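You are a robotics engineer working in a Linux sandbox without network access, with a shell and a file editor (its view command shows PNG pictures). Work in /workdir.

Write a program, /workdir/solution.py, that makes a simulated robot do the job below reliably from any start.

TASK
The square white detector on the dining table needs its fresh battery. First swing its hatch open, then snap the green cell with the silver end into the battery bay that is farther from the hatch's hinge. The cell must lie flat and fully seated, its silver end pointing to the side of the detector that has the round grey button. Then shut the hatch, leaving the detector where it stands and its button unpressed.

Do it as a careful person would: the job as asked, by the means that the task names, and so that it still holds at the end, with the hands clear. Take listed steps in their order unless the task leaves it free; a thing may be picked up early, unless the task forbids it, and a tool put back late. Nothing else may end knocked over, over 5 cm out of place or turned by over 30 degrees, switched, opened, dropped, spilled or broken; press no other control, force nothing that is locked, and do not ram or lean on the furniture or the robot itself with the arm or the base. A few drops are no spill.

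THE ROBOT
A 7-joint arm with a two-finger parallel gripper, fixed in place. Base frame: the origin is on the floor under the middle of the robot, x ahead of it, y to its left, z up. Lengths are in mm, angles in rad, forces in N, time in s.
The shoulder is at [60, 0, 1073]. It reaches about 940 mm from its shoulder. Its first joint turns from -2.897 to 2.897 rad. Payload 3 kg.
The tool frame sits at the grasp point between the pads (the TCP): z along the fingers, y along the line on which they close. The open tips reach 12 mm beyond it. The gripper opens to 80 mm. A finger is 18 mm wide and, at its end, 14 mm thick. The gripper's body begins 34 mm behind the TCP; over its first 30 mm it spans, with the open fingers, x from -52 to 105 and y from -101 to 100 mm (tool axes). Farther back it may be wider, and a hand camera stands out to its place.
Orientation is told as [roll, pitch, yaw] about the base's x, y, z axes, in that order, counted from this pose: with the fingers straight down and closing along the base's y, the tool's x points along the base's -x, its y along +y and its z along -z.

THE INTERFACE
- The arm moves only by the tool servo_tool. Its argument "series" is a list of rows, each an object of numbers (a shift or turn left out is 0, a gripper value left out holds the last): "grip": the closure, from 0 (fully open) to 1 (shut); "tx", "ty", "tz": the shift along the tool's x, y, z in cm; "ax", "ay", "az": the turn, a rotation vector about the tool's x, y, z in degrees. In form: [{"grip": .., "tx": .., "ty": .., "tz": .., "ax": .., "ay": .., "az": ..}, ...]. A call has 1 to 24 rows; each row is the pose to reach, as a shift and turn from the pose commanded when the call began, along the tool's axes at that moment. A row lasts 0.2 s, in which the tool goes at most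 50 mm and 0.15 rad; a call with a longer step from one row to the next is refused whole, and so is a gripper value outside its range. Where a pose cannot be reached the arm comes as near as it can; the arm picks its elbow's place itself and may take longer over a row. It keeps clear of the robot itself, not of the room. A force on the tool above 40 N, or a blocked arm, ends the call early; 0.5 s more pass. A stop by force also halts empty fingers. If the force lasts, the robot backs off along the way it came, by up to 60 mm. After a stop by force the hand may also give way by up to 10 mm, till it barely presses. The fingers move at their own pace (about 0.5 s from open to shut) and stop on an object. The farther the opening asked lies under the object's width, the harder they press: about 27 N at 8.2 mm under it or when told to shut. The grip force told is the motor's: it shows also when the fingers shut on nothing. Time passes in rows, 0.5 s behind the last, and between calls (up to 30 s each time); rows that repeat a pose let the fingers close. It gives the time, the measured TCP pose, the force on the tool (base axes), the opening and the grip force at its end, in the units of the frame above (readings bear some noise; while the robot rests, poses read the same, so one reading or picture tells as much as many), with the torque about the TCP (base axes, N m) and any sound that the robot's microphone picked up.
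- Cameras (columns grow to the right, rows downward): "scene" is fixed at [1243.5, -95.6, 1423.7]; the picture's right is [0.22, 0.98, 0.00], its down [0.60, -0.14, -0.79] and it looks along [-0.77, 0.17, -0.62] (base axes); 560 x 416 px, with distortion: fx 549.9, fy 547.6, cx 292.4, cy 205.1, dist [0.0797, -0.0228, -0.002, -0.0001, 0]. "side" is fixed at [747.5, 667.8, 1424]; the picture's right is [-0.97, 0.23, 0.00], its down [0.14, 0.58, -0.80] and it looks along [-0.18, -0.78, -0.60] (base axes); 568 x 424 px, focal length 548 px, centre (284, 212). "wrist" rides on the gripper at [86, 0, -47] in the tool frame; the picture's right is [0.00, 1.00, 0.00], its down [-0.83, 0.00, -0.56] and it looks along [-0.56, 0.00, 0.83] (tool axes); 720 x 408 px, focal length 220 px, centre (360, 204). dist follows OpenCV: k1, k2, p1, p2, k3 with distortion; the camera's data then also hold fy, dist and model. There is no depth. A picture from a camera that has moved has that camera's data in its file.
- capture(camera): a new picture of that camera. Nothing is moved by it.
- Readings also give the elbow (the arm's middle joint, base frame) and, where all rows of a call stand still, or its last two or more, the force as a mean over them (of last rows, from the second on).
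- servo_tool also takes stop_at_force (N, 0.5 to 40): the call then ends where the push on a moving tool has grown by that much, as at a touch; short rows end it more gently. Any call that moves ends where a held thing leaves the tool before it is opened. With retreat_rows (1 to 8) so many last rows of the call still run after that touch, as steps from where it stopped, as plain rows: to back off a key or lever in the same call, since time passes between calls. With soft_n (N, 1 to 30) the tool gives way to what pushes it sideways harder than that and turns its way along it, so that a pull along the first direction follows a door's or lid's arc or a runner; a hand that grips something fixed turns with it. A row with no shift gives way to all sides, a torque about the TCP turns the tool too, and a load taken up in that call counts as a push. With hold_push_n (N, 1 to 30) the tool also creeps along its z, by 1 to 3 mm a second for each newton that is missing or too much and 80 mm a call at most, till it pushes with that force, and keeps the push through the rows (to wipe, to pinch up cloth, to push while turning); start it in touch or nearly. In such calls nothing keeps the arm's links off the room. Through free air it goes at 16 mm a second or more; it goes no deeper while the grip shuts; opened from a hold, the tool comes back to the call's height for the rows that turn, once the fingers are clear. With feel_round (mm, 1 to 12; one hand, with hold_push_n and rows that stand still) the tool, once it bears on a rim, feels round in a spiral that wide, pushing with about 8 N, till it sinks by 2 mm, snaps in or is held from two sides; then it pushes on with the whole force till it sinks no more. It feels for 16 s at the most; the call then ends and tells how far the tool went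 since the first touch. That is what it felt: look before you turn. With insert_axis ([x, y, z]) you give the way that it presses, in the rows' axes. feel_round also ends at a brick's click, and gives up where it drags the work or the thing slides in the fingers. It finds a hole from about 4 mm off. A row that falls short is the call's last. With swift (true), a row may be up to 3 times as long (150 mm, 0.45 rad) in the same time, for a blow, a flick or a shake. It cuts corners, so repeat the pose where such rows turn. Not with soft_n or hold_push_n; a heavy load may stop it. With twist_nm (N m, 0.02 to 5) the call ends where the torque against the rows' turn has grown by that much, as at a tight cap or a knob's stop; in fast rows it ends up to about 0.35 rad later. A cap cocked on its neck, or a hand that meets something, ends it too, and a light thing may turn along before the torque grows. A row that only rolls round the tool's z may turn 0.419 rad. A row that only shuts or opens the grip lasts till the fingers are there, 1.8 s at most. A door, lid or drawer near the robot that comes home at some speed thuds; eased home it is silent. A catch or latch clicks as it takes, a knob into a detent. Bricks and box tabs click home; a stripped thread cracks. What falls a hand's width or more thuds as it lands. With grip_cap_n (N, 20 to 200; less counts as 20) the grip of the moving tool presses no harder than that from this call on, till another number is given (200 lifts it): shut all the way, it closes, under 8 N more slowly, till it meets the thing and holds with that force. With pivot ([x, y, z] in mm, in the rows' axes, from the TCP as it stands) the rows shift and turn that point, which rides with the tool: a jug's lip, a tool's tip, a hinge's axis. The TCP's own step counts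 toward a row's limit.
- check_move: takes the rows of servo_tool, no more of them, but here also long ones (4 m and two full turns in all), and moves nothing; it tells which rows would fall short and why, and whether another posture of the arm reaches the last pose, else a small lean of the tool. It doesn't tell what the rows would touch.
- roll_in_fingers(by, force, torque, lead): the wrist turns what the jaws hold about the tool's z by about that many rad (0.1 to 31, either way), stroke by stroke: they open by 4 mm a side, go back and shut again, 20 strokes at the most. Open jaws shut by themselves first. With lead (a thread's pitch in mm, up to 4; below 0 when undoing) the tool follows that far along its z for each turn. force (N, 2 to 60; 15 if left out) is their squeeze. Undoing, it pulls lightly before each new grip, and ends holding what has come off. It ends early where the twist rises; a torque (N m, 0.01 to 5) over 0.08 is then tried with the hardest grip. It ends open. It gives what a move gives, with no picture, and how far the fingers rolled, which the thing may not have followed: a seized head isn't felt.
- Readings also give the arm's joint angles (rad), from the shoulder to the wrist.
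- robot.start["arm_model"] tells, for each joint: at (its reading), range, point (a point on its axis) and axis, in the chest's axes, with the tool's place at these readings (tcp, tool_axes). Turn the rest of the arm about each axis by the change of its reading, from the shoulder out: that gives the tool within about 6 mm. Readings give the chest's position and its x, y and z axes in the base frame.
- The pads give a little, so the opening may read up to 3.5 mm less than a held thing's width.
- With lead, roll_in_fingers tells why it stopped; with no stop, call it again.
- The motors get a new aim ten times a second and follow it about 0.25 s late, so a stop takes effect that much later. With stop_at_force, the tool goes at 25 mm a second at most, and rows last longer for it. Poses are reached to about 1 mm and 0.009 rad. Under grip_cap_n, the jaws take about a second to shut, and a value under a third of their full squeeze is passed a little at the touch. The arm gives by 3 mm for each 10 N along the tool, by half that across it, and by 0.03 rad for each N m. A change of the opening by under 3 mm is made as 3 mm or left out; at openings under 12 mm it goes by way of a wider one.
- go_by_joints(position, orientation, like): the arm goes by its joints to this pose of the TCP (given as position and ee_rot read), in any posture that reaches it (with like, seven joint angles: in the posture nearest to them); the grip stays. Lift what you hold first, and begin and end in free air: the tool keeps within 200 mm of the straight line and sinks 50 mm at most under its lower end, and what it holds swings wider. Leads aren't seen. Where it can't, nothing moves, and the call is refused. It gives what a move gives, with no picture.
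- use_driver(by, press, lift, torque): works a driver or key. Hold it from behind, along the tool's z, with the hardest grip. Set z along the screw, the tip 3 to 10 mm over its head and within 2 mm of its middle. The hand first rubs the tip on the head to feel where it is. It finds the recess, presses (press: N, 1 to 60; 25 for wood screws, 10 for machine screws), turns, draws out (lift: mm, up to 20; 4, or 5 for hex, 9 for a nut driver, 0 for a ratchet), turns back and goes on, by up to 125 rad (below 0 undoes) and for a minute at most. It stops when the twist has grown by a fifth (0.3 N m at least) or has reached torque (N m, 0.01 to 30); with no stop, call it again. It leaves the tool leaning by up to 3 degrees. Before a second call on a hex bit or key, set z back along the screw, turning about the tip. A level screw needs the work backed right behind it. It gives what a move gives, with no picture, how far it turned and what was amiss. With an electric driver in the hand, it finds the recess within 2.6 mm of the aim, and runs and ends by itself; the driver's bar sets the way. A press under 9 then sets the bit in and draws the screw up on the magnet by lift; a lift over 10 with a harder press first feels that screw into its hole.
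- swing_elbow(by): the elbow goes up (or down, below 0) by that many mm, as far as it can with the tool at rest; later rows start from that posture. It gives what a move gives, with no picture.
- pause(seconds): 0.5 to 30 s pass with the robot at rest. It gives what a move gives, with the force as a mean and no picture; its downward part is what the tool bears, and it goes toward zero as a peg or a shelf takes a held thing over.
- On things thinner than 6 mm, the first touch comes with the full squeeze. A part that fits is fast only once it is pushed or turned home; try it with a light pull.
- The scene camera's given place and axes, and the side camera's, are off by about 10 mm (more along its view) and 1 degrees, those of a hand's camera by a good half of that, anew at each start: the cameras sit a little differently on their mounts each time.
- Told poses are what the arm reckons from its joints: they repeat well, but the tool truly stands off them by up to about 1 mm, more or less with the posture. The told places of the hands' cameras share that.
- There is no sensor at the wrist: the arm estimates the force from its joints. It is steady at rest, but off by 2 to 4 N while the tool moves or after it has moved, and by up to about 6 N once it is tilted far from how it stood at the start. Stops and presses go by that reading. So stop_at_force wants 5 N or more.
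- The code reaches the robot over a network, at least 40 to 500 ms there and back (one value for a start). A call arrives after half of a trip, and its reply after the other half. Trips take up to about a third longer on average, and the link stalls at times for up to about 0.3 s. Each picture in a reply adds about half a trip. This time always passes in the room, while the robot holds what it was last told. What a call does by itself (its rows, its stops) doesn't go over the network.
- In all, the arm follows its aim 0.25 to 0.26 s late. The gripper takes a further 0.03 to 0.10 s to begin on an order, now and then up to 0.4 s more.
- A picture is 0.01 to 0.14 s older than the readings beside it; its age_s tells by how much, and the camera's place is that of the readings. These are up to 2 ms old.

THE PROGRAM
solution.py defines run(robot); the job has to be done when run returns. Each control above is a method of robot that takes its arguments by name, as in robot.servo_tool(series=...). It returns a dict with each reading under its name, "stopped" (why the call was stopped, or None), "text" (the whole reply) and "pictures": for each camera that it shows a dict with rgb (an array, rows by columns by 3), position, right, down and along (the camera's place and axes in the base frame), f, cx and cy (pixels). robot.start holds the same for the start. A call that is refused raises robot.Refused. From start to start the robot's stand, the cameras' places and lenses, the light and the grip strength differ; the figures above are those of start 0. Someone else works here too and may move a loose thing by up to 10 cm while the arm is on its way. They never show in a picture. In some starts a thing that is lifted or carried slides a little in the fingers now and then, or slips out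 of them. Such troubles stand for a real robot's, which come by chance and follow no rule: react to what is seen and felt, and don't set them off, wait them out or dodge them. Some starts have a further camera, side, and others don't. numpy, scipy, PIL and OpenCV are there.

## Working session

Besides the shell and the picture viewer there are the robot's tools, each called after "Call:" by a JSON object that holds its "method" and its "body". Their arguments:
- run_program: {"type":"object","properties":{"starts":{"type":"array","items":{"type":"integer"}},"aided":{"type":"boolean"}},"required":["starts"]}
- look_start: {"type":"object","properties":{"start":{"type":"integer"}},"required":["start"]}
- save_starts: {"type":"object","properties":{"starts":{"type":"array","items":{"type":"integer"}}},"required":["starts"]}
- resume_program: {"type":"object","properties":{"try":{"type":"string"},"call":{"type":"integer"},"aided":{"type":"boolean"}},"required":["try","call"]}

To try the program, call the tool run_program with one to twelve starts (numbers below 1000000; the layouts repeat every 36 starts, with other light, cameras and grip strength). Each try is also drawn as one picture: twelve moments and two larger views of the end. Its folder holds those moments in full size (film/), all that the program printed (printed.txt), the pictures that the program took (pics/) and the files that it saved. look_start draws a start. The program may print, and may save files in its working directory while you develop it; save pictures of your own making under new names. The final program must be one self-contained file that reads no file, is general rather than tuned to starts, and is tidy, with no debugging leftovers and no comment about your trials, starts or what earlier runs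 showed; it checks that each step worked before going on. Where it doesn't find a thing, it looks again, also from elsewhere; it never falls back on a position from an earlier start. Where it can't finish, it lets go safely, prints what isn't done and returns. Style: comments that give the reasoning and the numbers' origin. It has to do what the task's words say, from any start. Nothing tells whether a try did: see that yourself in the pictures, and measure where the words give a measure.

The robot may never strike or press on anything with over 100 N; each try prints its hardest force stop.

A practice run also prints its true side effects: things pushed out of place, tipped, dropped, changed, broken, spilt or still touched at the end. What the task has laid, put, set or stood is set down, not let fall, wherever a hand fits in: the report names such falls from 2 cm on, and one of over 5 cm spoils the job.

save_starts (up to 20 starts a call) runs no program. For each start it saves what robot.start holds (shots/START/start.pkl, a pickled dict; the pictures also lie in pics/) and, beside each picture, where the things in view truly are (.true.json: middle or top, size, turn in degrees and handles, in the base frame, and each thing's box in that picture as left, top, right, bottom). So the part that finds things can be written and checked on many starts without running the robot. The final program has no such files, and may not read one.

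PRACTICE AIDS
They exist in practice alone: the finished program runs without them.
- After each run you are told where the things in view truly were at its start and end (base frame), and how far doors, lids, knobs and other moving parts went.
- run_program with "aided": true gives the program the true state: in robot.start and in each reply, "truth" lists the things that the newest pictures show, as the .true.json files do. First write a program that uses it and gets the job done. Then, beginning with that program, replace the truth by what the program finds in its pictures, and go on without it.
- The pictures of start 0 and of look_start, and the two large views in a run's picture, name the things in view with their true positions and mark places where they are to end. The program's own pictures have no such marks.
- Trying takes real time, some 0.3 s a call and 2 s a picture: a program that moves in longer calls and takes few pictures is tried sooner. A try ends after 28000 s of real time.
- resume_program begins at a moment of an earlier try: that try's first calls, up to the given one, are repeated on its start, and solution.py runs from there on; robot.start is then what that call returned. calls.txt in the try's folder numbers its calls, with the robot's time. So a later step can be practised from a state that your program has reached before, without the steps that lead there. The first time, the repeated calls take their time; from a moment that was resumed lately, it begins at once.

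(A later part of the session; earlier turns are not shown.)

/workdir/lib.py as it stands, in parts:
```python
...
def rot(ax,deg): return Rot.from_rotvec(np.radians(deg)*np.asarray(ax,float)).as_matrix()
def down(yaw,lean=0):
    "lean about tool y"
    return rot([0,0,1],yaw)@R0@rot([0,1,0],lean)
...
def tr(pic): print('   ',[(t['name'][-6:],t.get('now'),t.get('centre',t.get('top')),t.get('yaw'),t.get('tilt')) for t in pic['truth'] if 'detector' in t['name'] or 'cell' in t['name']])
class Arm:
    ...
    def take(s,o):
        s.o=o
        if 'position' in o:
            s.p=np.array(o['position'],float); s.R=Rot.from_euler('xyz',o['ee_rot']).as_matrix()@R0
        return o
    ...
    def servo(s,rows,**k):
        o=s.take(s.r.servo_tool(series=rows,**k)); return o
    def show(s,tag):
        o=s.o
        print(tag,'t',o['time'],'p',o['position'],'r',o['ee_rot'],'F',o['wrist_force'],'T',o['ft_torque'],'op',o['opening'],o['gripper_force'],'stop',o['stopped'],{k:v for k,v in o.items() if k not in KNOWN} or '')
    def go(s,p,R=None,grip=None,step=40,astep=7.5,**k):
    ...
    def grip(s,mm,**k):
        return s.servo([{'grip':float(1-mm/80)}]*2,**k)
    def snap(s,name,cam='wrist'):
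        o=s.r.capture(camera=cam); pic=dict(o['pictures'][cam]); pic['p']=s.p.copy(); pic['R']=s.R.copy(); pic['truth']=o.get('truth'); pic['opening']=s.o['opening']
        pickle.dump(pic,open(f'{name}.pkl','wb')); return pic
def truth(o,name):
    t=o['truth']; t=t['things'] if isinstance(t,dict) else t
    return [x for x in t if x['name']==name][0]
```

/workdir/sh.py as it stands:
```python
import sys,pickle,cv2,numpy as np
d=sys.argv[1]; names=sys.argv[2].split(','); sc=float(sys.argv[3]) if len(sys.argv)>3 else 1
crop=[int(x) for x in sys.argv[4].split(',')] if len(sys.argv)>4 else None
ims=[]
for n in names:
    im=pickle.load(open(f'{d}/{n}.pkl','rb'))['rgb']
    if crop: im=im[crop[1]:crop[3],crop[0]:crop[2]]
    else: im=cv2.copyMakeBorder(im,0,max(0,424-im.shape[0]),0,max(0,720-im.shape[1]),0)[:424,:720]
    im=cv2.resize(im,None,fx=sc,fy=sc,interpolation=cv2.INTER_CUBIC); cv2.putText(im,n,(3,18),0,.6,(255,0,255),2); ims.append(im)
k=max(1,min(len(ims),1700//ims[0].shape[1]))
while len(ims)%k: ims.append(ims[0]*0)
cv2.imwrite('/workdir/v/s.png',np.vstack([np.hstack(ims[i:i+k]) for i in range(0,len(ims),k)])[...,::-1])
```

View /workdir/v/s.png

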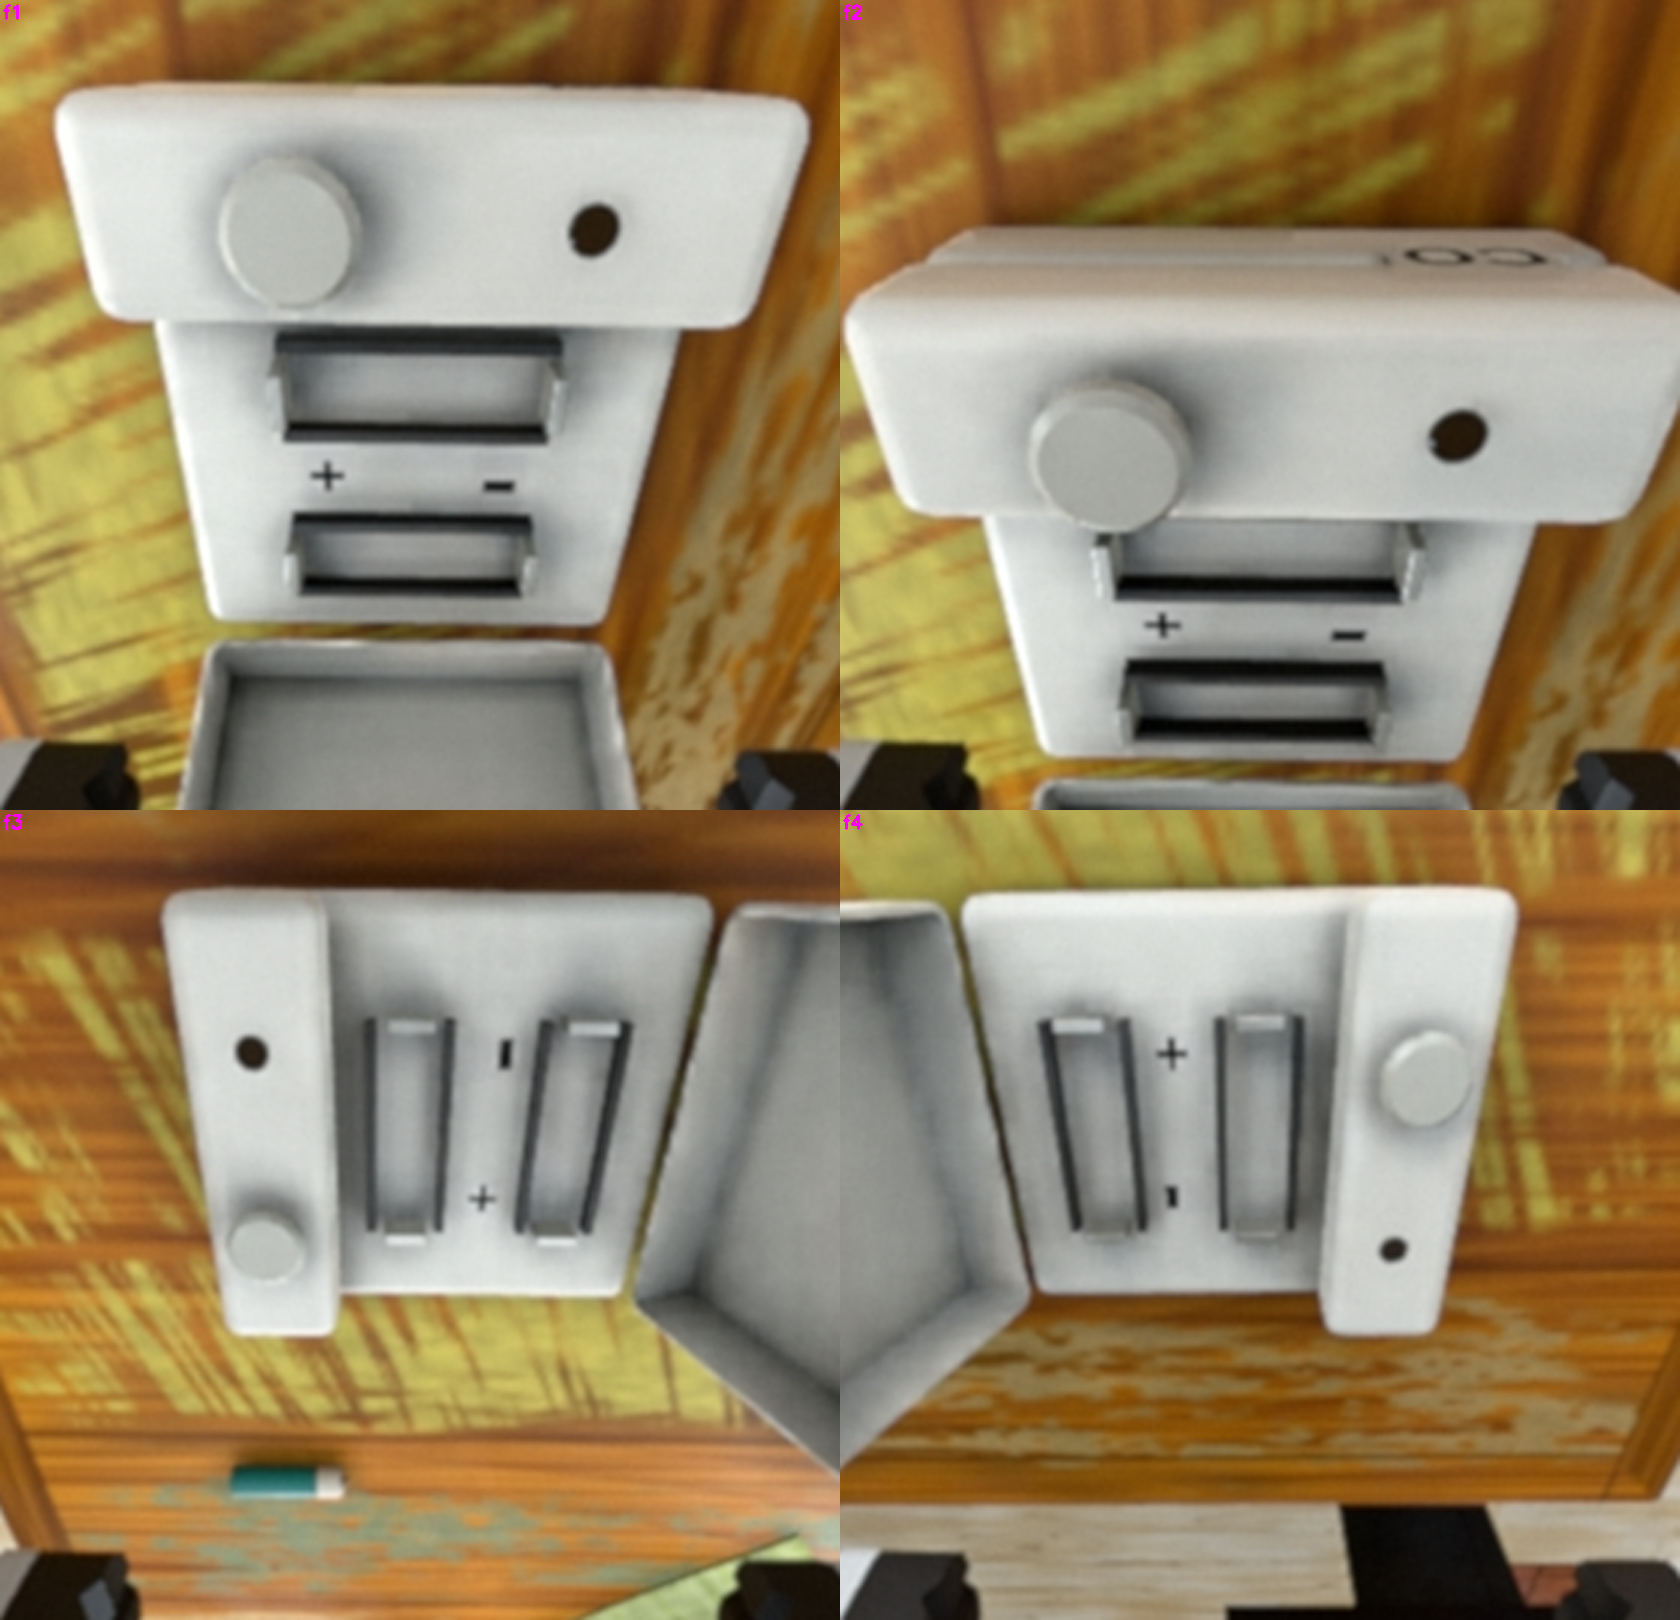

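```bash
cd /workdir; cat > vis.py <<'E'
import numpy as np, cv2, pickle, itertools
from scipy.spatial.transform import Rotation as Rot
from scipy.optimize import least_squares
class View:
    def __init__(s,pic,fix=None):
        s.pic=pic; s.rgb=pic['rgb']
        s.R=np.column_stack([pic['right'],pic['down'],pic['along']]).astype(float); s.R=Rot.from_matrix(s.R).as_matrix(); s.p=np.array(pic['position'],float)
        s.f=pic['f']
        if fix is not None:
            s.p=s.p+s.R@fix[:3]; s.R=s.R@Rot.from_rotvec(fix[3:6]).as_matrix()
            if len(fix)>6: s.f=s.f*(1+fix[6])
    def project(s,P):
        q=(np.asarray(P,float)-s.p)@s.R
        return np.stack([s.f*q[...,0]/q[...,2]+s.pic['cx']-C0,s.f*q[...,1]/q[...,2]+s.pic['cy']-C0],-1)
    def ray(s,uv):
        uv=np.asarray(uv,float)
        return np.stack([(uv[...,0]-s.pic['cx']+C0)/s.f,(uv[...,1]-s.pic['cy']+C0)/s.f,np.ones(uv.shape[:-1])],-1)@s.R.T
    def on_plane(s,uv,z):
        d=s.ray(uv); return s.p+d*((z-s.p[2])/d[...,2])[...,None]
    def ortho(s,c,z,half,res):
        g=np.arange(-half,half+1e-6,res); X,Y=np.meshgrid(c[0]+g,c[1]-g)
        P=np.stack([X,Y,np.full_like(X,z)],-1); uv=s.project(P).astype(np.float32)
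        ok=(((P-s.p)@s.R[:,2])>20)&(uv[...,0]>2)&(uv[...,0]<717)&(uv[...,1]>2)&(uv[...,1]<245)
        return cv2.remap(s.rgb,uv[...,0],uv[...,1],cv2.INTER_CUBIC,borderMode=cv2.BORDER_REPLICATE),ok,uv
C0=0.5
def load(d,n): return pickle.load(open(f'{d}/{n}.pkl','rb'))
def calibrate(pics,c,z0,freef=False,verbose=True):
    sift=cv2.SIFT_create(contrastThreshold=0.015); F=[]
    for pic in pics:
        v=View(pic); im,ok,uv=v.ortho(c,z0,220,0.7)
        g=cv2.cvtColor(im,cv2.COLOR_RGB2GRAY)
        kp,de=sift.detectAndCompute(g,cv2.erode(ok.astype(np.uint8),np.ones((15,15))))
        xy=np.float32([k.pt for k in kp]); px=np.stack([cv2.remap(uv[...,i],xy[:,:1],xy[:,1:],cv2.INTER_LINEAR)[:,0] for i in (0,1)],-1)
        F.append((xy,px,de))
    M=[]
    for i,j in itertools.combinations(range(len(pics)),2):
        mm=[m for m,n in cv2.BFMatcher().knnMatch(F[i][2],F[j][2],k=2) if m.distance<0.75*n.distance]
        if len(mm)<12: continue
        a=[m.queryIdx for m in mm]; b=[m.trainIdx for m in mm]
        H,inl=cv2.findHomography(F[i][0][a],F[j][0][b],cv2.RANSAC,1.5); inl=inl[:,0]>0
        if verbose: print((i,j,len(mm),int(inl.sum())),end=' ')
        if inl.sum()>=15: M.append((i,j,F[i][1][a][inl],F[j][1][b][inl]))
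    def res(x):
        V=[View(p,x[1:]) for p in pics]
        r=[(V[i].on_plane(a,x[0])-V[j].on_plane(b,x[0]))[:,:2].ravel() for i,j,a,b in M]
        return np.concatenate(r+[x[1:4]/20])
    x=least_squares(res,np.r_[z0,np.zeros(7 if freef else 6)],loss='soft_l1',f_scale=0.4,x_scale=[1,1,1,1,.005,.005,.005]+[.005]*freef).x
    if verbose:
        V=[View(p,x[1:]) for p in pics]
        print('\n',np.round(x[:4],2),np.round(np.degrees(x[4:7]),3),x[7:],'rms',np.median(np.abs(res(x)))*1.48)
        print([(i,j,np.round(np.median((V[i].on_plane(a,x[0])-V[j].on_plane(b,x[0]))[:,:2],0),2).tolist()) for i,j,a,b in M])
    return x
if __name__=='__main__':
    P=[load('runs/003_start0',n) for n in 'a0 a1 a2 a3 a4'.split()]
    calibrate(P,(670,207),760);calibrate(P,(670,207),760,True)
    P=[load('runs/005_start1',n) for n in 'f0 f1 f3 f4 e0'.split()]+[load('runs/004_start1','d1')]
    calibrate(P,(570,207),760);calibrate(P,(570,207),760,True)
E
time python3 vis.py
```

```text
(0, 1, 750, 675) (0, 2, 353, 290) (0, 3, 368, 296) (0, 4, 738, 657) (1, 2, 130, 95) (1, 3, 203, 163) (1, 4, 648, 609) (2, 3, 390, 334) (2, 4, 200, 167) (3, 4, 275, 245) 
 [ 7.5905e+02  4.3900e+00  3.4000e-01 -3.1000e-01] [ 0.116  0.529 -0.653] [] rms 0.2651471987387049
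[(0, 1, [-0.1, -0.02]), (0, 2, [0.05, -0.25]), (0, 3, [-0.01, -0.33]), (0, 4, [-0.08, -0.01]), (1, 2, [0.04, -0.0]), (1, 3, [-0.11, 0.04]), (1, 4, [-0.05, 0.07]), (2, 3, [-0.03, -0.12]), (2, 4, [-0.09, 0.04]), (3, 4, [-0.09, 0.07])]
(0, 1, 750, 675) (0, 2, 353, 290) (0, 3, 368, 296) (0, 4, 738, 657) (1, 2, 130, 95) (1, 3, 203, 163) (1, 4, 648, 609) (2, 3, 390, 334) (2, 4, 200, 167) (3, 4, 275, 245) 
 [743.55   4.47  -8.32  12.08] [ 0.133  0.493 -0.591] [0.00351403] rms 0.24461394560618374
[(0, 1, [-0.04, -0.01]), (0, 2, [0.11, -0.18]), (0, 3, [0.01, -0.14]), (0, 4, [-0.02, -0.04]), (1, 2, [0.06, 0.08]), (1, 3, [-0.11, 0.2]), (1, 4, [-0.0, 0.0]), (2, 3, [-0.07, -0.08]), (2, 4, [-0.16, 0.01]), (3, 4, [-0.06, -0.02])]
(0, 1, 281, 215) (0, 2, 150, 105) (0, 3, 134, 96) (0, 4, 128, 95) (0, 5, 160, 140) (1, 2, 97, 68) (1, 3, 78, 51) (1, 4, 166, 123) (1, 5, 122, 99) (2, 3, 167, 129) (2, 4, 59, 36) (2, 5, 253, 211) (3, 4, 57, 33) (3, 5, 201, 169) (4, 5, 49, 32) 
 [770.75  -5.47   3.37   9.05] [-0.402 -0.236 -0.608] [] rms 0.3085038569531753
[(0, 1, [0.4, 0.06]), (0, 2, [0.49, -0.04]), (0, 3, [0.51, 0.12]), (0, 4, [0.24, 0.0]), (0, 5, [0.33, 0.02]), (1, 2, [0.18, -0.08]), (1, 3, [0.14, 0.12]), (1, 4, [-0.18, -0.05]), (1, 5, [-0.01, -0.03]), (2, 3, [-0.09, 0.24]), (2, 4, [-0.25, -0.02]), (2, 5, [-0.08, 0.07]), (3, 4, [-0.52, -0.24]), (3, 5, [0.0, -0.16]), (4, 5, [0.14, 0.08])]
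(0, 1, 281, 215) (0, 2, 150, 105) (0, 3, 134, 96) (0, 4, 128, 95) (0, 5, 160, 140) (1, 2, 97, 68) (1, 3, 78, 51) (1, 4, 166, 123) (1, 5, 122, 99) (2, 3, 167, 129) (2, 4, 59, 36) (2, 5, 253, 211) (3, 4, 57, 33) (3, 5, 201, 169) (4, 5, 49, 32) 
 [770.7   -5.47   3.4    9.14] [-0.401 -0.235 -0.608] [-0.0011158] rms 0.3041457506170309
[(0, 1, [0.4, 0.03]), (0, 2, [0.49, -0.01]), (0, 3, [0.51, 0.13]), (0, 4, [0.24, -0.01]), (0, 5, [0.34, 0.02]), (1, 2, [0.17, -0.04]), (1, 3, [0.13, 0.14]), (1, 4, [-0.19, -0.04]), (1, 5, [-0.02, -0.02]), (2, 3, [-0.09, 0.23]), (2, 4, [-0.25, -0.02]), (2, 5, [-0.08, 0.06]), (3, 4, [-0.51, -0.23]), (3, 5, [0.02, -0.17]), (4, 5, [0.13, 0.08])]
real	0m3.616s
user	0m5.294s
sys	0m0.332s
```

```bash
cd /workdir; cat > geo.py <<'E'
from vis import *
fix=np.r_[-5.47,3.37,9.05,np.radians([-0.402,-0.236,-0.608])]
V={n:View(load('runs/005_start1',n),fix) for n in 'f0 f1 f2 f3 f4'.split()}
def tri(**k):
    A=np.zeros((3,3));b=np.zeros(3)
    off=dict(f1=(0,0),f2=(840,0),f3=(0,810),f4=(840,810))
    L=[]
    for n,(u,v) in k.items():
        uv=np.array([(u-off[n][0]+.5)/3-.5+230,(v-off[n][1]+.5)/3-.5+30]); d=V[n].ray(uv); d/=np.linalg.norm(d); M=np.eye(3)-np.outer(d,d); A+=M;b+=M@V[n].p; L.append((M,V[n].p))
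    X=np.linalg.solve(A,b); return np.round(X-[569,198,0],1),[round(float(np.linalg.norm(M@(X-p))),1) for M,p in L]
print('led',tri(f1=(594,230),f2=(1458,436),f3=(252,1053),f4=(1393,1250)))
print('plus',tri(f1=(328,476),f2=(1162,625),f3=(482,1198),f4=(1171,1053)))
print('minus',tri(f1=(499,486),f2=(1348,636),f3=(505,1054),f4=(1171,1197)))
print('contact -x',tri(f1=(561,385),f3=(411,1026),f4=(1257,1234)))
print('contact +x',tri(f1=(274,385),f3=(405,1240),f4=(1261,1021)))
print('contact2 -x',tri(f1=(531,572),f2=(1385,718),f3=(594,1028),f4=(1108,1234)))
print('contact2 +x',tri(f1=(290,572),f2=(1124,718),f3=(556,1241),f4=(1078,1025)))
print('button',tri(f1=(286,236),f2=(1104,464),f3=(265,1246),f4=(1428,1078)))
rows=[]
for z in (795,800,807):
    t=[]
    for n in ('f1','f3','f4'):
        im=V[n].ortho((569,205),z,42,0.15)[0].copy()
        for g in range(-40,41,10):
            k=int(round((g+42)/.15)); im[::6,k]=(255,0,0); im[k,::6]=(255,0,0)
        cv2.putText(im,f'{n} z{z}',(3,18),0,.6,(255,0,255),2); t.append(im)
    rows.append(np.hstack(t))
cv2.imwrite('v/s.png',np.vstack(rows[:2])[...,::-1])
E
python3 geo.py
```

```text
led (array([-25. , -35.7, 820.9]), [0.2, 0.3, 0.2, 0.2])
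plus (array([ 20.1,  22.9, 795.7]), [0.3, 0.5, 0.2, 0.1])
minus (array([-20.1,  25.4, 795.9]), [0.3, 0.4, 0.2, 0.2])
contact -x (array([-2.890e+01, -6.000e-01,  8.016e+02]), [1.9, 1.7, 1.0])
contact +x (array([ 2.940e+01, -7.000e-01,  8.024e+02]), [1.5, 1.4, 0.9])
contact2 -x (array([-28.6,  44.5, 803.4]), [0.8, 0.9, 0.9, 0.4])
contact2 +x (array([ 29.2,  44.3, 804.2]), [0.6, 1.0, 0.2, 0.7])
button (array([ 20.7, -36. , 828. ]), [0.1, 0.8, 0.8, 0.4])
```

View /workdir/v/s.png

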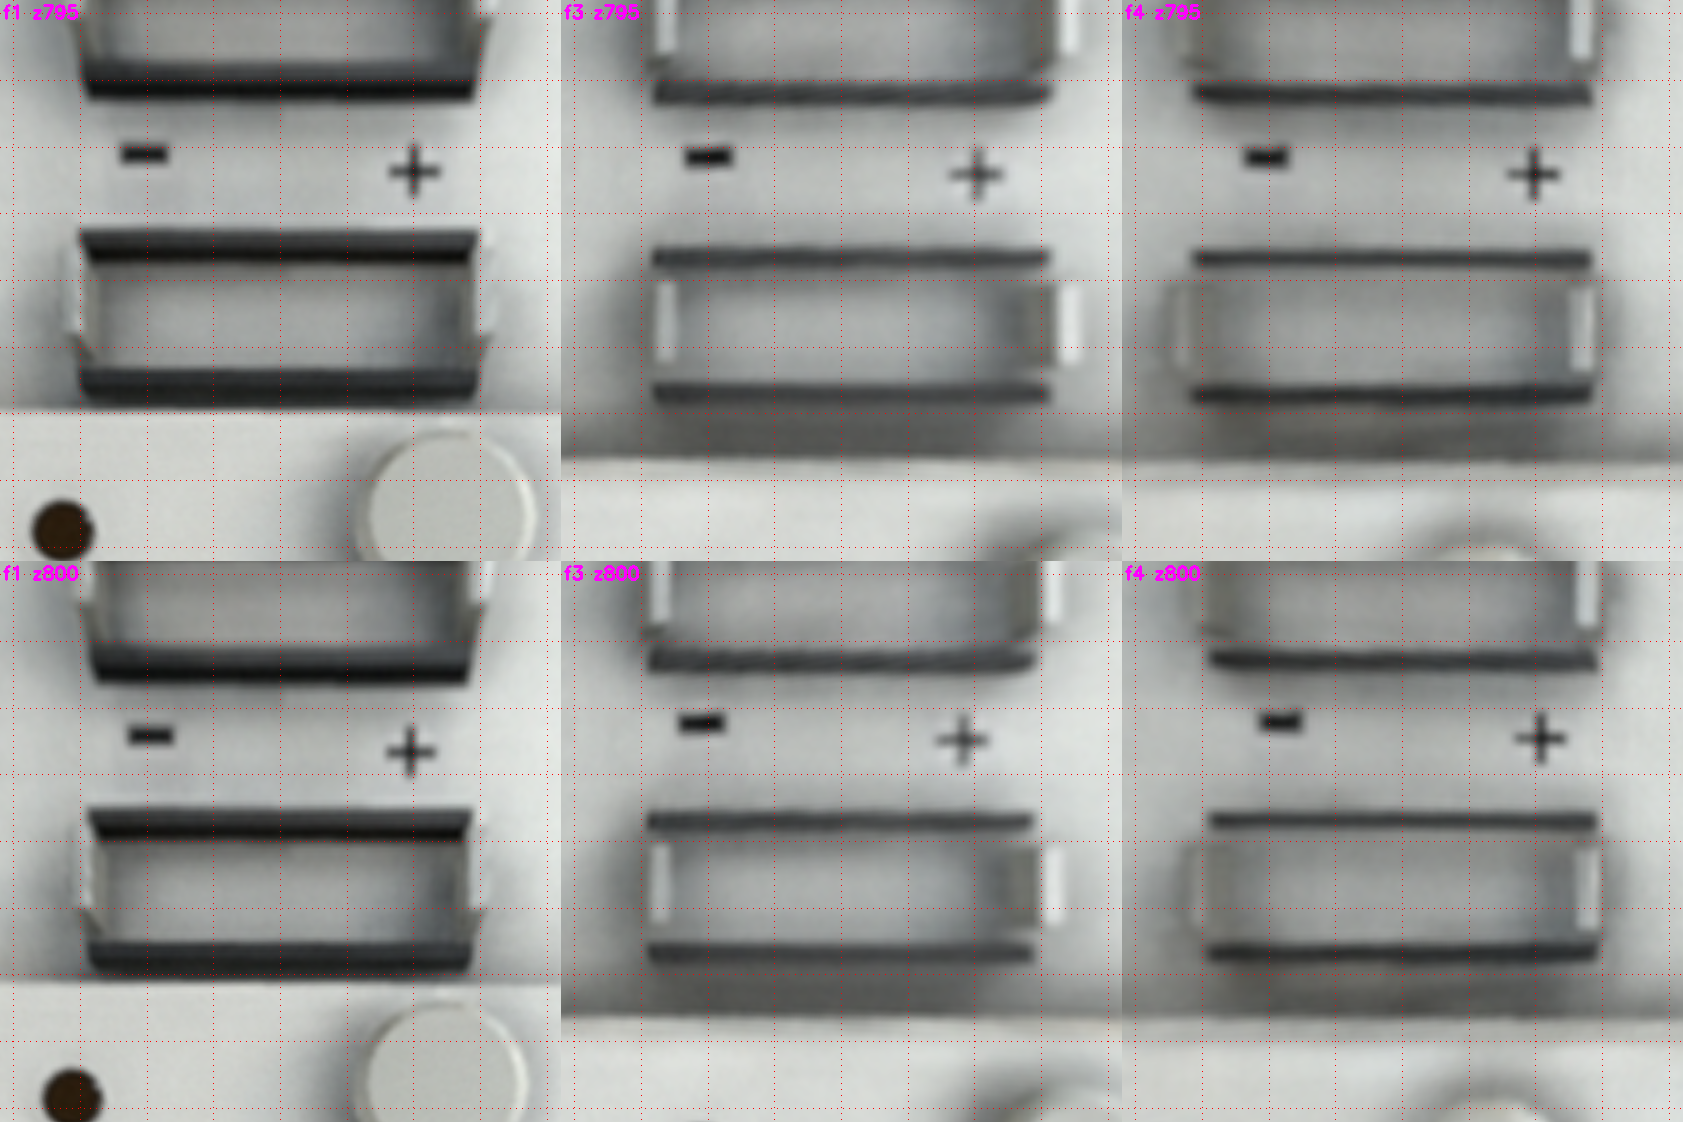

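```bash
cd /workdir; tail -2 runs/005_start1/calls.txt; cat > solution.py <<'E'
import sys; sys.path.insert(0,'/workdir')
from lib import *
def run(robot):
    a=Arm(robot)
    o=robot.capture(camera='scene'); C=np.array(truth(o,'rechargeable cell')['centre']); B=np.array(truth(o,'detector front bay')['top'])
    a.go(C+[0,0,150],down(180-.1)); a.go(C+[0,0,50],down(179.9),grip=1-66/80); pic=a.snap('g0'); tr(pic)
    C=np.array(truth(pic,'rechargeable cell')['centre'])
    a.go([C[0],C[1],790],down(179.9)); a.snap('g1')
    a.go([C[0],C[1],772],down(179.9),stop_at_force=6); a.show('touch'); a.take(robot.pause(seconds=0.5)); a.show('rest'); zt=a.p[2]
    a.go([C[0],C[1],zt+3.5],down(179.9)); a.go([C[0],C[1],zt+3.5],down(179.9)); a.show('at cell'); a.snap('g2')
    a.grip(0,grip_cap_n=30); a.show('grip'); tr(a.snap('g3'))
    a.go(a.p+[0,0,150]); a.show('lift'); tr(a.snap('g4'))
    a.go(B+[0,0,130],down(90)); tr(a.snap('g5'))
    a.go(B+[0,0,50],down(90)); tr(a.snap('g6'))
    a.go(B+[0,0,30],down(90)); a.show('over'); tr(a.snap('g7'))
    a.go(B+[0,0,10],down(90),stop_at_force=6); a.show('touch'); tr(a.snap('g8'));a.snap('g8s','scene')
    a.go(a.p+[0,0,1]); a.grip(60); a.show('open'); tr(a.snap('g9'))
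    a.go(a.p+[0,0,30]); a.grip(0); tr(a.snap('h0'))
    a.go(B+[0,0,30],down(90));a.go(B+[0,0,10],down(90),stop_at_force=6); a.show('touch'); tr(a.snap('h1'))
    for i in range(8):
        a.servo([{'tz':0.1}]*2); a.show('press')
        if a.o['wrist_force'][2]>30 or a.o['stopped']: break
    tr(a.snap('h2'))
    a.go(B+[0,20,90],down(90),grip=0); tr(a.snap('h3'))
E
```

```text
50 55.4 s capture
51 55.5 s capture
```

Call:
{"method": "resume_program", "body": {"try": "005_start1", "call": 49, "aided": true}}

```text
start 1: the program ran to its end; ended at 92 s after 44 calls; force stops 0; side effects: none; picture: runs/006_start1/film.png
truly, at the start (base frame, mm): detector hatch middle [570.0, 222.0, 814.0], turned to -0.0 degrees (shut 0.0, open 110.0); rechargeable cell middle [730.0, 150.0, 777.0], turned 90.0 degrees; detector front bay top [570.0, 198.0, 795.0], turned 0.0 degrees; detector test button middle [590.0, 162.0, 827.0], slid to -0.0 (shut 0.0, open 4.0); carbon monoxide detector middle [570.0, 207.0, 795.0], turned 0.0 degrees
truly, at the end (base frame, mm): detector hatch middle [569.0, 303.0, 836.0], turned to 110.0 degrees (shut 0.0, open 110.0); rechargeable cell middle [567.0, 200.0, 802.0], turned -1.0 degrees; detector front bay top [569.0, 198.0, 795.0], turned 0.0 degrees; detector test button middle [589.0, 162.0, 827.0], slid to -0.0 (shut 0.0, open 4.0); carbon monoxide detector middle [569.0, 208.0, 795.0], turned 0.0 degrees
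truly, parts that move: detector hatch turns from 0 (shut) to 110 (open) degrees: -0 at the start, -0 to 110 on the way, 110 at the end; detector test button slides from 0 (shut) to 4 (open) mm: -0 at the start, -0 to -0 on the way, -0 at the end; gas button slides from 0 (shut) to 4 (open) mm: -0 at the start, -0 to -0 on the way, -0 at the end
, None)]
    [(' hatch', 110.0, [570.0, 303.0, 836.0], None, None), ('e cell', None, [570.0, 199.0, 802.0], -3.0, 0), ('nt bay', None, [569.0, 198.0, 795.0], 0.0, None), ('button', -0.0, [589.0, 162.0, 827.0], None, None), ('tector', None, [569.0, 208.0, 795.0], 0.0, 0)]
touch t 82.5 p [569.7, 198.1, 820.8] r [-0.001, 0.0, 1.571] F [-1.6, -0.5, 0.5] T [-0.08, -0.03, 0.04] op 0.0 5.2 stop stopped in row 1: the force on the tool changed by as much as was asked; the commanded pose now lies on the row's line, as far along as the tool got {'stopped in row 1': "the force on the tool changed by as much as was asked; the commanded pose now lies on the row's line, as far along as the tool got"}
    [(' hatch', 110.0, [570.0, 303.0, 836.0], None, None), ('e cell', None, [570.0, 199.0, 802.0], -3.0, 0), ('nt bay', None, [570.0, 198.0, 795.0], 0.0, None), ('tector', None, [570.0, 208.0, 795.0], 0.0, 0), ('button', -0.0, [590.0, 162.0, 827.0], None, None)]
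press t 83.5 p [569.2, 198.4, 820.7] r [-0.001, 0.0, 1.571] F [0.0, -1.7, 0.5] T [-0.02, -0.1, 0.03] op 0.0 4.6 stop None 
press t 84.5 p [569.3, 198.4, 820.7] r [-0.001, 0.0, 1.572] F [-1.9, -1.5, 3.4] T [-0.01, -0.08, 0.02] op 0.0 5.3 stop None 
press t 85.5 p [569.3, 198.4, 820.7] r [-0.001, -0.002, 1.572] F [-2.5, -1.9, 5.9] T [-0.02, -0.03, 0.01] op 0.0 5.4 stop None 
press t 86.4 p [569.3, 198.4, 820.7] r [-0.001, -0.002, 1.572] F [-3.3, -2.3, 8.3] T [-0.01, -0.01, 0.02] op 0.0 5.4 stop None 
press t 87.4 p [569.3, 198.4, 820.7] r [-0.001, -0.002, 1.572] F [-4.1, -2.7, 10.8] T [-0.01, -0.01, 0.03] op 0.0 5.3 stop None 
press t 88.3 p [569.3, 198.4, 820.7] r [-0.001, -0.002, 1.572] F [-5.0, -3.0, 13.2] T [-0.02, 0.02, 0.0] op 0.0 5.4 stop None 
press t 89.3 p [569.3, 198.4, 820.7] r [-0.001, -0.002, 1.572] F [-5.8, -3.4, 15.6] T [-0.02, 0.02, 0.03] op 0.0 5.1 stop None 
press t 90.2 p [569.3, 198.4, 820.6] r [-0.002, -0.004, 1.572] F [-6.5, -3.8, 18.2] T [-0.03, 0.04, 0.01] op 0.0 5.4 stop None 
    [(' hatch', 110.0, [570.0, 303.0, 836.0], None, None), ('e cell', None, [570.0, 199.0, 802.0], -3.0, 0), ('nt bay', None, [570.0, 198.0, 795.0], 0.0, None), ('tector', None, [570.0, 208.0, 795.0], 0.0, 0), ('button', -0.0, [590.0, 162.0, 827.0], None, None)]
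    [(' hatch', 110.0, [569.0, 303.0, 836.0], None, None), ('e cell', None, [567.0, 200.0, 802.0], -1.0, 0), ('nt bay', None, [569.0, 198.0, 795.0], 0.0, None), ('button', -0.0, [589.0, 162.0, 827.0], None, None), ('tector', None, [569.0, 208.0, 795.0], 0.0, 0)]
```

```bash
cd /workdir; head -19 runs/006_start1/printed.txt | sed -E "s/\(' hatch[^)]*\), //; s/, \('nt bay.*//" | cut -c1-200; python3 sh.py runs/006_start1 g0,g2,g3,g5,g6,g8,g9,h0,h3 2 230,110,510,370
```

```text
    [('e cell', None, [730.0, 150.0, 777.0], 90.0, 0)
touch t 61.0 p [729.9, 149.4, 782.5] r [0.0, 0.003, 3.14] F [-2.4, -0.9, 0.2] T [0.06, -0.24, -0.09] op 65.5 0.1 stop stopped in row 1: the force on the tool changed by as much as was asked; the comma
rest t 62.0 p [730.0, 149.6, 782.5] r [0.0, 0.003, 3.14] F [-2.1, -0.8, -0.2] T [0.05, -0.24, -0.07] op 65.5 0.0 stop None {'mean force': [-2.12, -0.91, -0.12]}
at cell t 63.9 p [729.9, 149.6, 786.6] r [-0.004, -0.004, 3.14] F [-1.6, 0.0, -0.6] T [-0.09, -0.2, -0.19] op 65.5 0.1 stop None 
grip t 66.1 p [730.0, 149.6, 786.5] r [-0.004, -0.004, 3.14] F [-1.5, 0.0, -0.6] T [-0.1, -0.18, -0.19] op 49.3 25.2 stop None {'mean force': [-1.56, -0.05, -0.57]}
    [('e cell', None, [730.0, 149.0, 777.0], 90.0, 0)
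lift t 67.7 p [729.7, 150.3, 936.5] r [-0.004, -0.004, 3.14] F [0.3, -1.0, -1.4] T [0.07, -0.07, -0.13] op 49.3 24.8 stop None 
    [('e cell', None, [730.0, 150.0, 927.0], 90.0, 0)
    [('e cell', None, [569.0, 198.0, 915.0], 0.0, 1)
    [('e cell', None, [569.0, 198.0, 835.0], 0.0, 0)
over t 73.4 p [569.4, 197.9, 825.7] r [-0.001, 0.0, 1.571] F [-0.4, -1.0, -1.5] T [0.07, -0.14, -0.05] op 49.3 24.9 stop None 
    [('e cell', None, [569.0, 197.0, 816.0], 0.0, 0)
touch t 74.7 p [569.2, 198.6, 818.3] r [-0.001, 0.0, 1.571] F [0.2, -1.6, 0.7] T [0.07, -0.1, 0.05] op 49.3 24.9 stop stopped in row 1: the force on the tool changed by as much as was asked; the comma
    [('e cell', None, [569.0, 198.0, 809.0], 0.0, 0)
open t 76.8 p [569.1, 198.5, 819.4] r [-0.001, 0.0, 1.571] F [-0.3, -0.4, -1.1] T [-0.03, -0.14, 0.02] op 60.2 0.1 stop None {'mean force': [-0.24, -0.32, -1.19]}
    [('e cell', None, [570.0, 199.0, 802.0], -3.0, 0)
    [('e cell', None, [570.0, 199.0, 802.0], -3.0, 0)
touch t 82.5 p [569.7, 198.1, 820.8] r [-0.001, 0.0, 1.571] F [-1.6, -0.5, 0.5] T [-0.08, -0.03, 0.04] op 0.0 5.2 stop stopped in row 1: the force on the tool changed by as much as was asked; the comm
    [('e cell', None, [570.0, 199.0, 802.0], -3.0, 0)
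```

View /workdir/v/s.png

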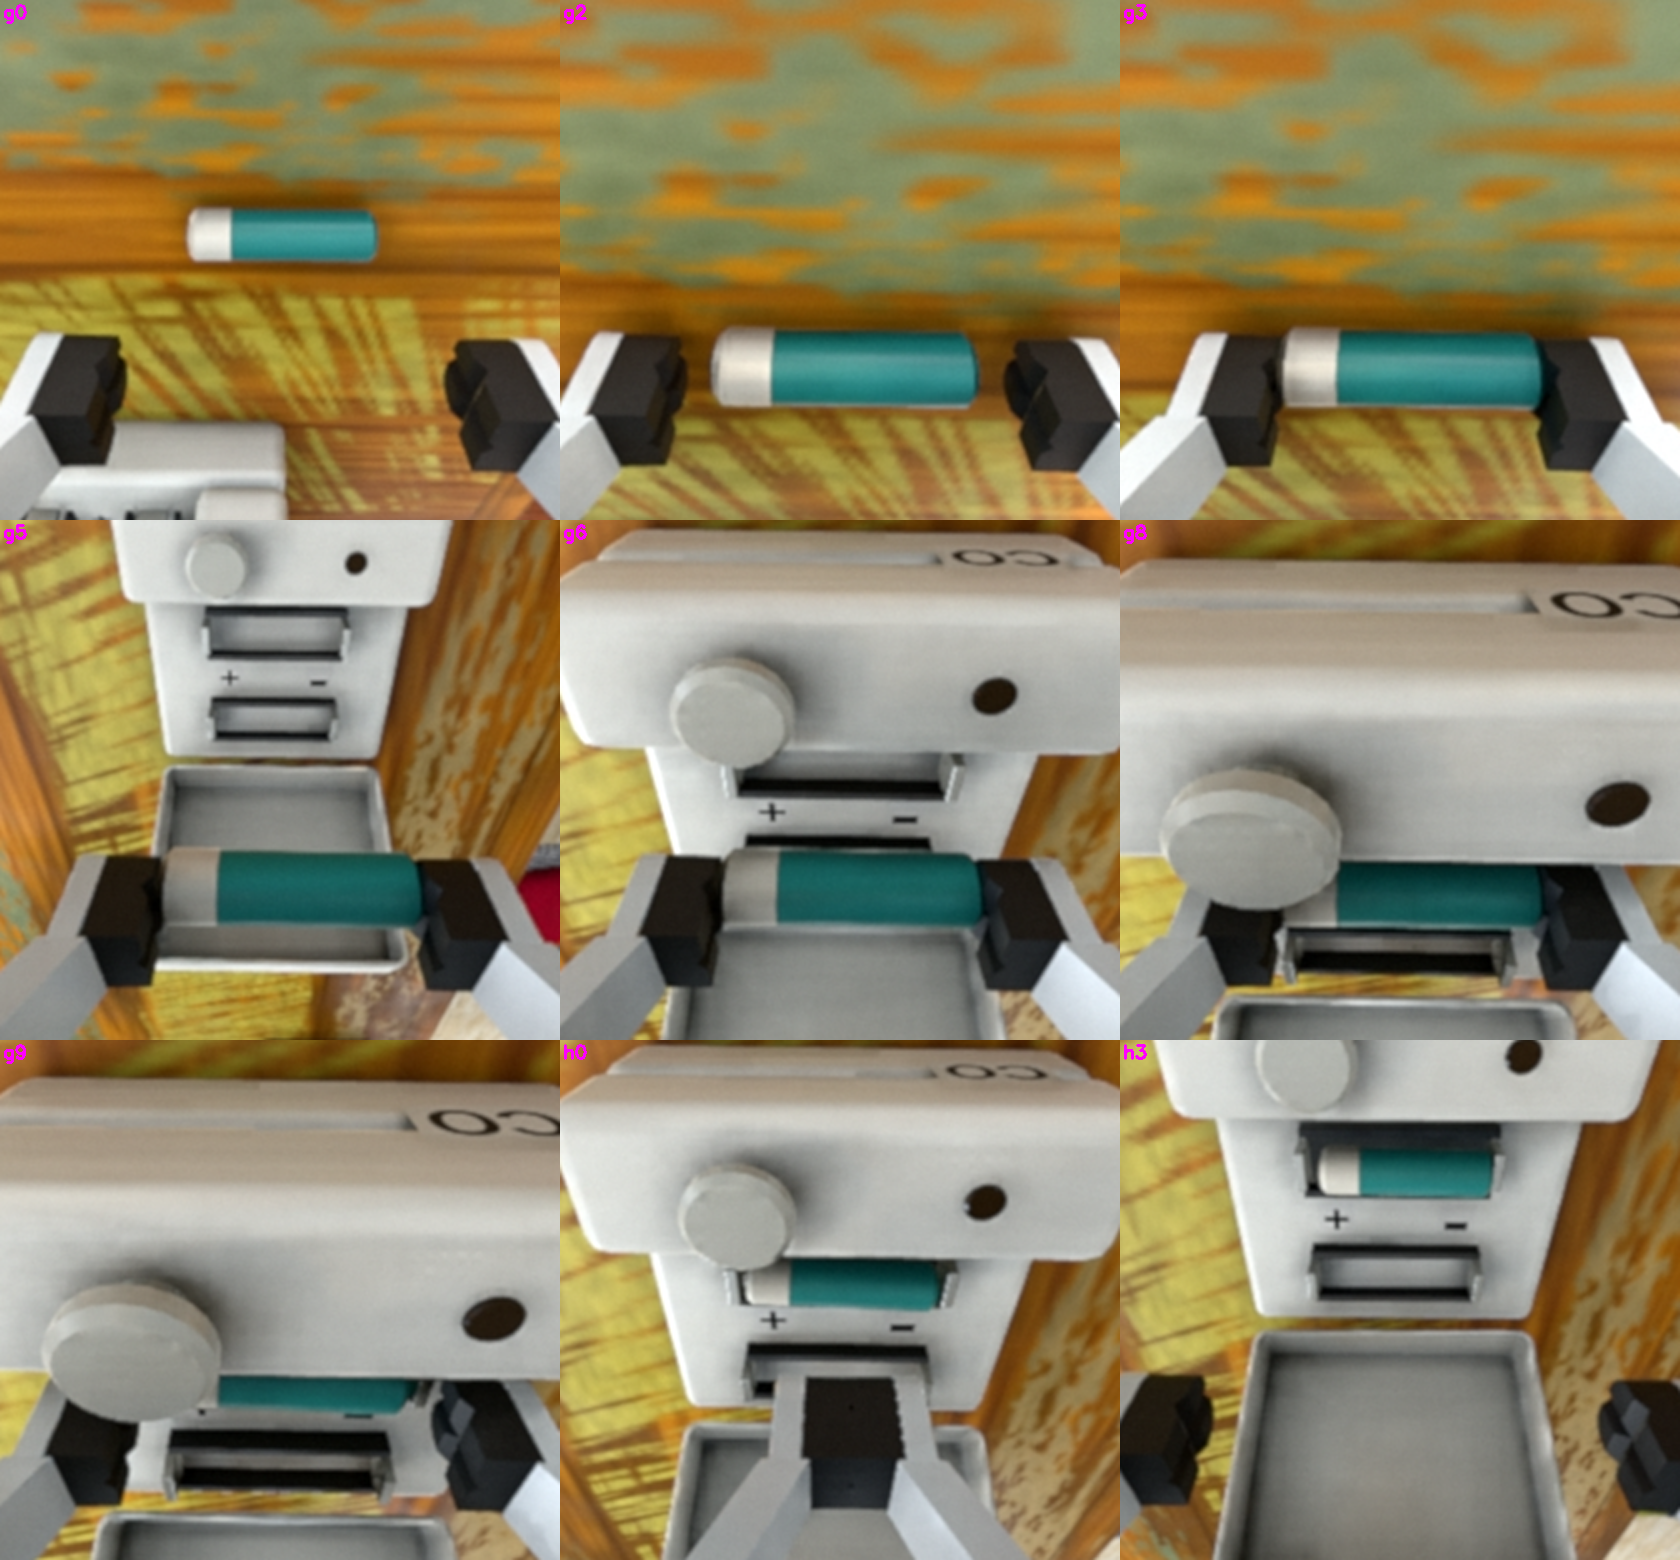

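```bash
cd /workdir; tail -5 runs/006_start1/calls.txt; cat > solution.py <<'E'
import sys; sys.path.insert(0,'/workdir')
from lib import *
def run(robot):
    a=Arm(robot)
    for i in range(8):
        a.servo([{'tz':0.1}]*2); a.show('press')
        if a.o['wrist_force'][2]>35 or a.o['stopped']: break
    tr(a.snap('h2'))
    a.servo([{'tz':-0.2*i} for i in range(1,16)]); a.show('up'); tr(a.snap('h3'))
    a.go(a.p+[0,0,110],grip=1-44/80)
    h=truth(robot.capture(camera='scene'),'detector hatch'); P=np.array(h['pivot']); th0=h['now']; print(h)
    def pose(th,rel,up=38,back=0):
        Q=rot([-1,0,0],th); R=rot([-1,0,0],th+rel)@down(90); return P+Q@np.array([0,-83,up])-back*R[:,2],R
    def arc(t0,t1,rel):
        n=int(np.ceil(abs(t1-t0)/5)); L=[pose(t0+(t1-t0)*i/n,rel) for i in range(1,n+1)]
        a.servo(a.rows(L+L[-1:])); a.show(f'th{t1}'); tr(a.snap(f'e{t1}','scene'))
    a.go(*pose(th0,-70,back=80)); a.snap('i0'); a.go(*pose(th0,-70,back=30)); a.snap('i1'); a.go(*pose(th0,-70)); a.snap('i2')
    a.grip(0,grip_cap_n=30); a.show('grip')
    arc(th0,50,-70)
    a.grip(40); a.go(*pose(50,-10)); a.grip(0); a.show('grip')
    arc(50,8,-10); arc(8,3,-10); arc(3,1,-10); arc(1,0,-10); arc(0,-1,-10)
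    a.grip(40); a.go(a.p+[0,0,80]); tr(a.snap('j0'))
E
```

```text
89 89.3 s servo_tool
90 90.2 s servo_tool
91 90.3 s capture
92 91.5 s servo_tool
93 91.5 s capture
```

Call:
{"method": "resume_program", "body": {"try": "006_start1", "call": 90, "aided": true}}

```text
start 1: the program ran to its end; ended at 127 s after 38 calls; force stops 0; side effects: none; picture: runs/007_start1/film.png
truly, at the start (base frame, mm): detector hatch middle [570.0, 222.0, 814.0], turned to -0.0 degrees (shut 0.0, open 110.0); rechargeable cell middle [730.0, 150.0, 777.0], turned 90.0 degrees; detector front bay top [570.0, 198.0, 795.0], turned 0.0 degrees; detector test button middle [590.0, 162.0, 827.0], slid to -0.0 (shut 0.0, open 4.0); carbon monoxide detector middle [570.0, 207.0, 795.0], turned 0.0 degrees
truly, at the end (base frame, mm): detector hatch middle [570.0, 223.0, 814.0], turned to -0.0 degrees (shut 0.0, open 110.0); rechargeable cell middle [569.0, 198.0, 802.0], turned -2.0 degrees; detector front bay top [570.0, 198.0, 795.0], turned 0.0 degrees; detector test button middle [590.0, 162.0, 827.0], slid to -0.0 (shut 0.0, open 4.0); carbon monoxide detector middle [570.0, 208.0, 795.0], turned 0.0 degrees
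truly, parts that move: detector hatch turns from 0 (shut) to 110 (open) degrees: -0 at the start, -0 to 110 on the way, -0 at the end; detector test button slides from 0 (shut) to 4 (open) mm: -0 at the start, -0 to -0 on the way, -0 at the end
5.0], 0.0, None), ('button', -0.0, [591.0, 162.0, 827.0], None, None), ('tector', None, [570.0, 207.0, 795.0], 0.0, 0)]
grip t 117.6 p [569.9, 246.9, 885.2] r [0.004, 0.701, 1.567] F [-2.4, -0.2, -1.1] T [0.14, -0.24, 0.15] op 29.4 24.8 stop None {'mean force': [-2.3, -0.3, -0.96]}
th8 t 120.2 p [570.5, 193.7, 845.6] r [-0.002, -0.035, 1.578] F [-0.1, 0.0, -1.2] T [0.03, 0.05, 0.15] op 29.7 26.4 stop None 
    [(' hatch', 6.1, [570.0, 225.0, 819.0], None, None), ('e cell', None, [569.0, 199.0, 802.0], -2.0, 0), ('nt bay', None, [570.0, 199.0, 795.0], 1.0, None), ('button', -0.0, [591.0, 163.0, 827.0], None, None), ('tector', None, [570.0, 208.0, 795.0], 1.0, 0)]
th3 t 121.2 p [569.6, 190.3, 839.2] r [0.0, -0.119, 1.564] F [-0.1, -1.2, 0.3] T [0.08, 0.05, 0.15] op 29.7 26.3 stop None 
    [(' hatch', 1.4, [570.0, 224.0, 816.0], None, None), ('e cell', None, [568.0, 199.0, 802.0], -3.0, 0), ('nt bay', None, [570.0, 199.0, 795.0], 0.0, None), ('button', -0.0, [590.0, 163.0, 827.0], None, None), ('tector', None, [570.0, 209.0, 795.0], 0.0, 0)]
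th1 t 122.2 p [569.7, 188.7, 837.0] r [0.0, -0.159, 1.571] F [-0.8, -1.3, 0.6] T [0.24, -0.33, 0.03] op 29.7 25.7 stop None {'heard': 'thud'}
    [(' hatch', -0.0, [570.0, 223.0, 814.0], None, None), ('e cell', None, [568.0, 198.0, 802.0], -2.0, 0), ('nt bay', None, [570.0, 198.0, 795.0], 0.0, None), ('button', -0.0, [590.0, 162.0, 827.0], None, None), ('tector', None, [570.0, 208.0, 795.0], 0.0, 0)]
th0 t 123.3 p [569.9, 188.4, 837.0] r [0.0, -0.175, 1.571] F [-2.7, -0.3, 3.7] T [0.02, -0.37, 0.06] op 29.7 25.2 stop None 
    [(' hatch', -0.0, [570.0, 223.0, 814.0], None, None), ('e cell', None, [568.0, 198.0, 802.0], -2.0, 0), ('nt bay', None, [570.0, 198.0, 795.0], 0.0, None), ('button', -0.0, [590.0, 162.0, 827.0], None, None), ('tector', None, [570.0, 208.0, 795.0], 0.0, 0)]
th-1 t 124.4 p [570.7, 188.2, 836.9] r [-0.001, -0.195, 1.572] F [-4.5, 0.5, 12.7] T [0.03, -0.03, 0.13] op 29.4 25.1 stop None 
    [(' hatch', -0.0, [571.0, 223.0, 814.0], None, None), ('e cell', None, [569.0, 198.0, 802.0], -2.0, 0), ('nt bay', None, [571.0, 198.0, 795.0], 0.0, None), ('button', -0.0, [591.0, 162.0, 827.0], None, None), ('tector', None, [571.0, 208.0, 795.0], 0.0, 0)]
    [(' hatch', -0.0, [570.0, 223.0, 814.0], None, None), ('e cell', None, [569.0, 198.0, 802.0], -2.0, 0), ('nt bay', None, [570.0, 198.0, 795.0], 0.0, None), ('button', -0.0, [590.0, 162.0, 827.0], None, None), ('tector', None, [570.0, 208.0, 795.0], 0.0, 0)]
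```

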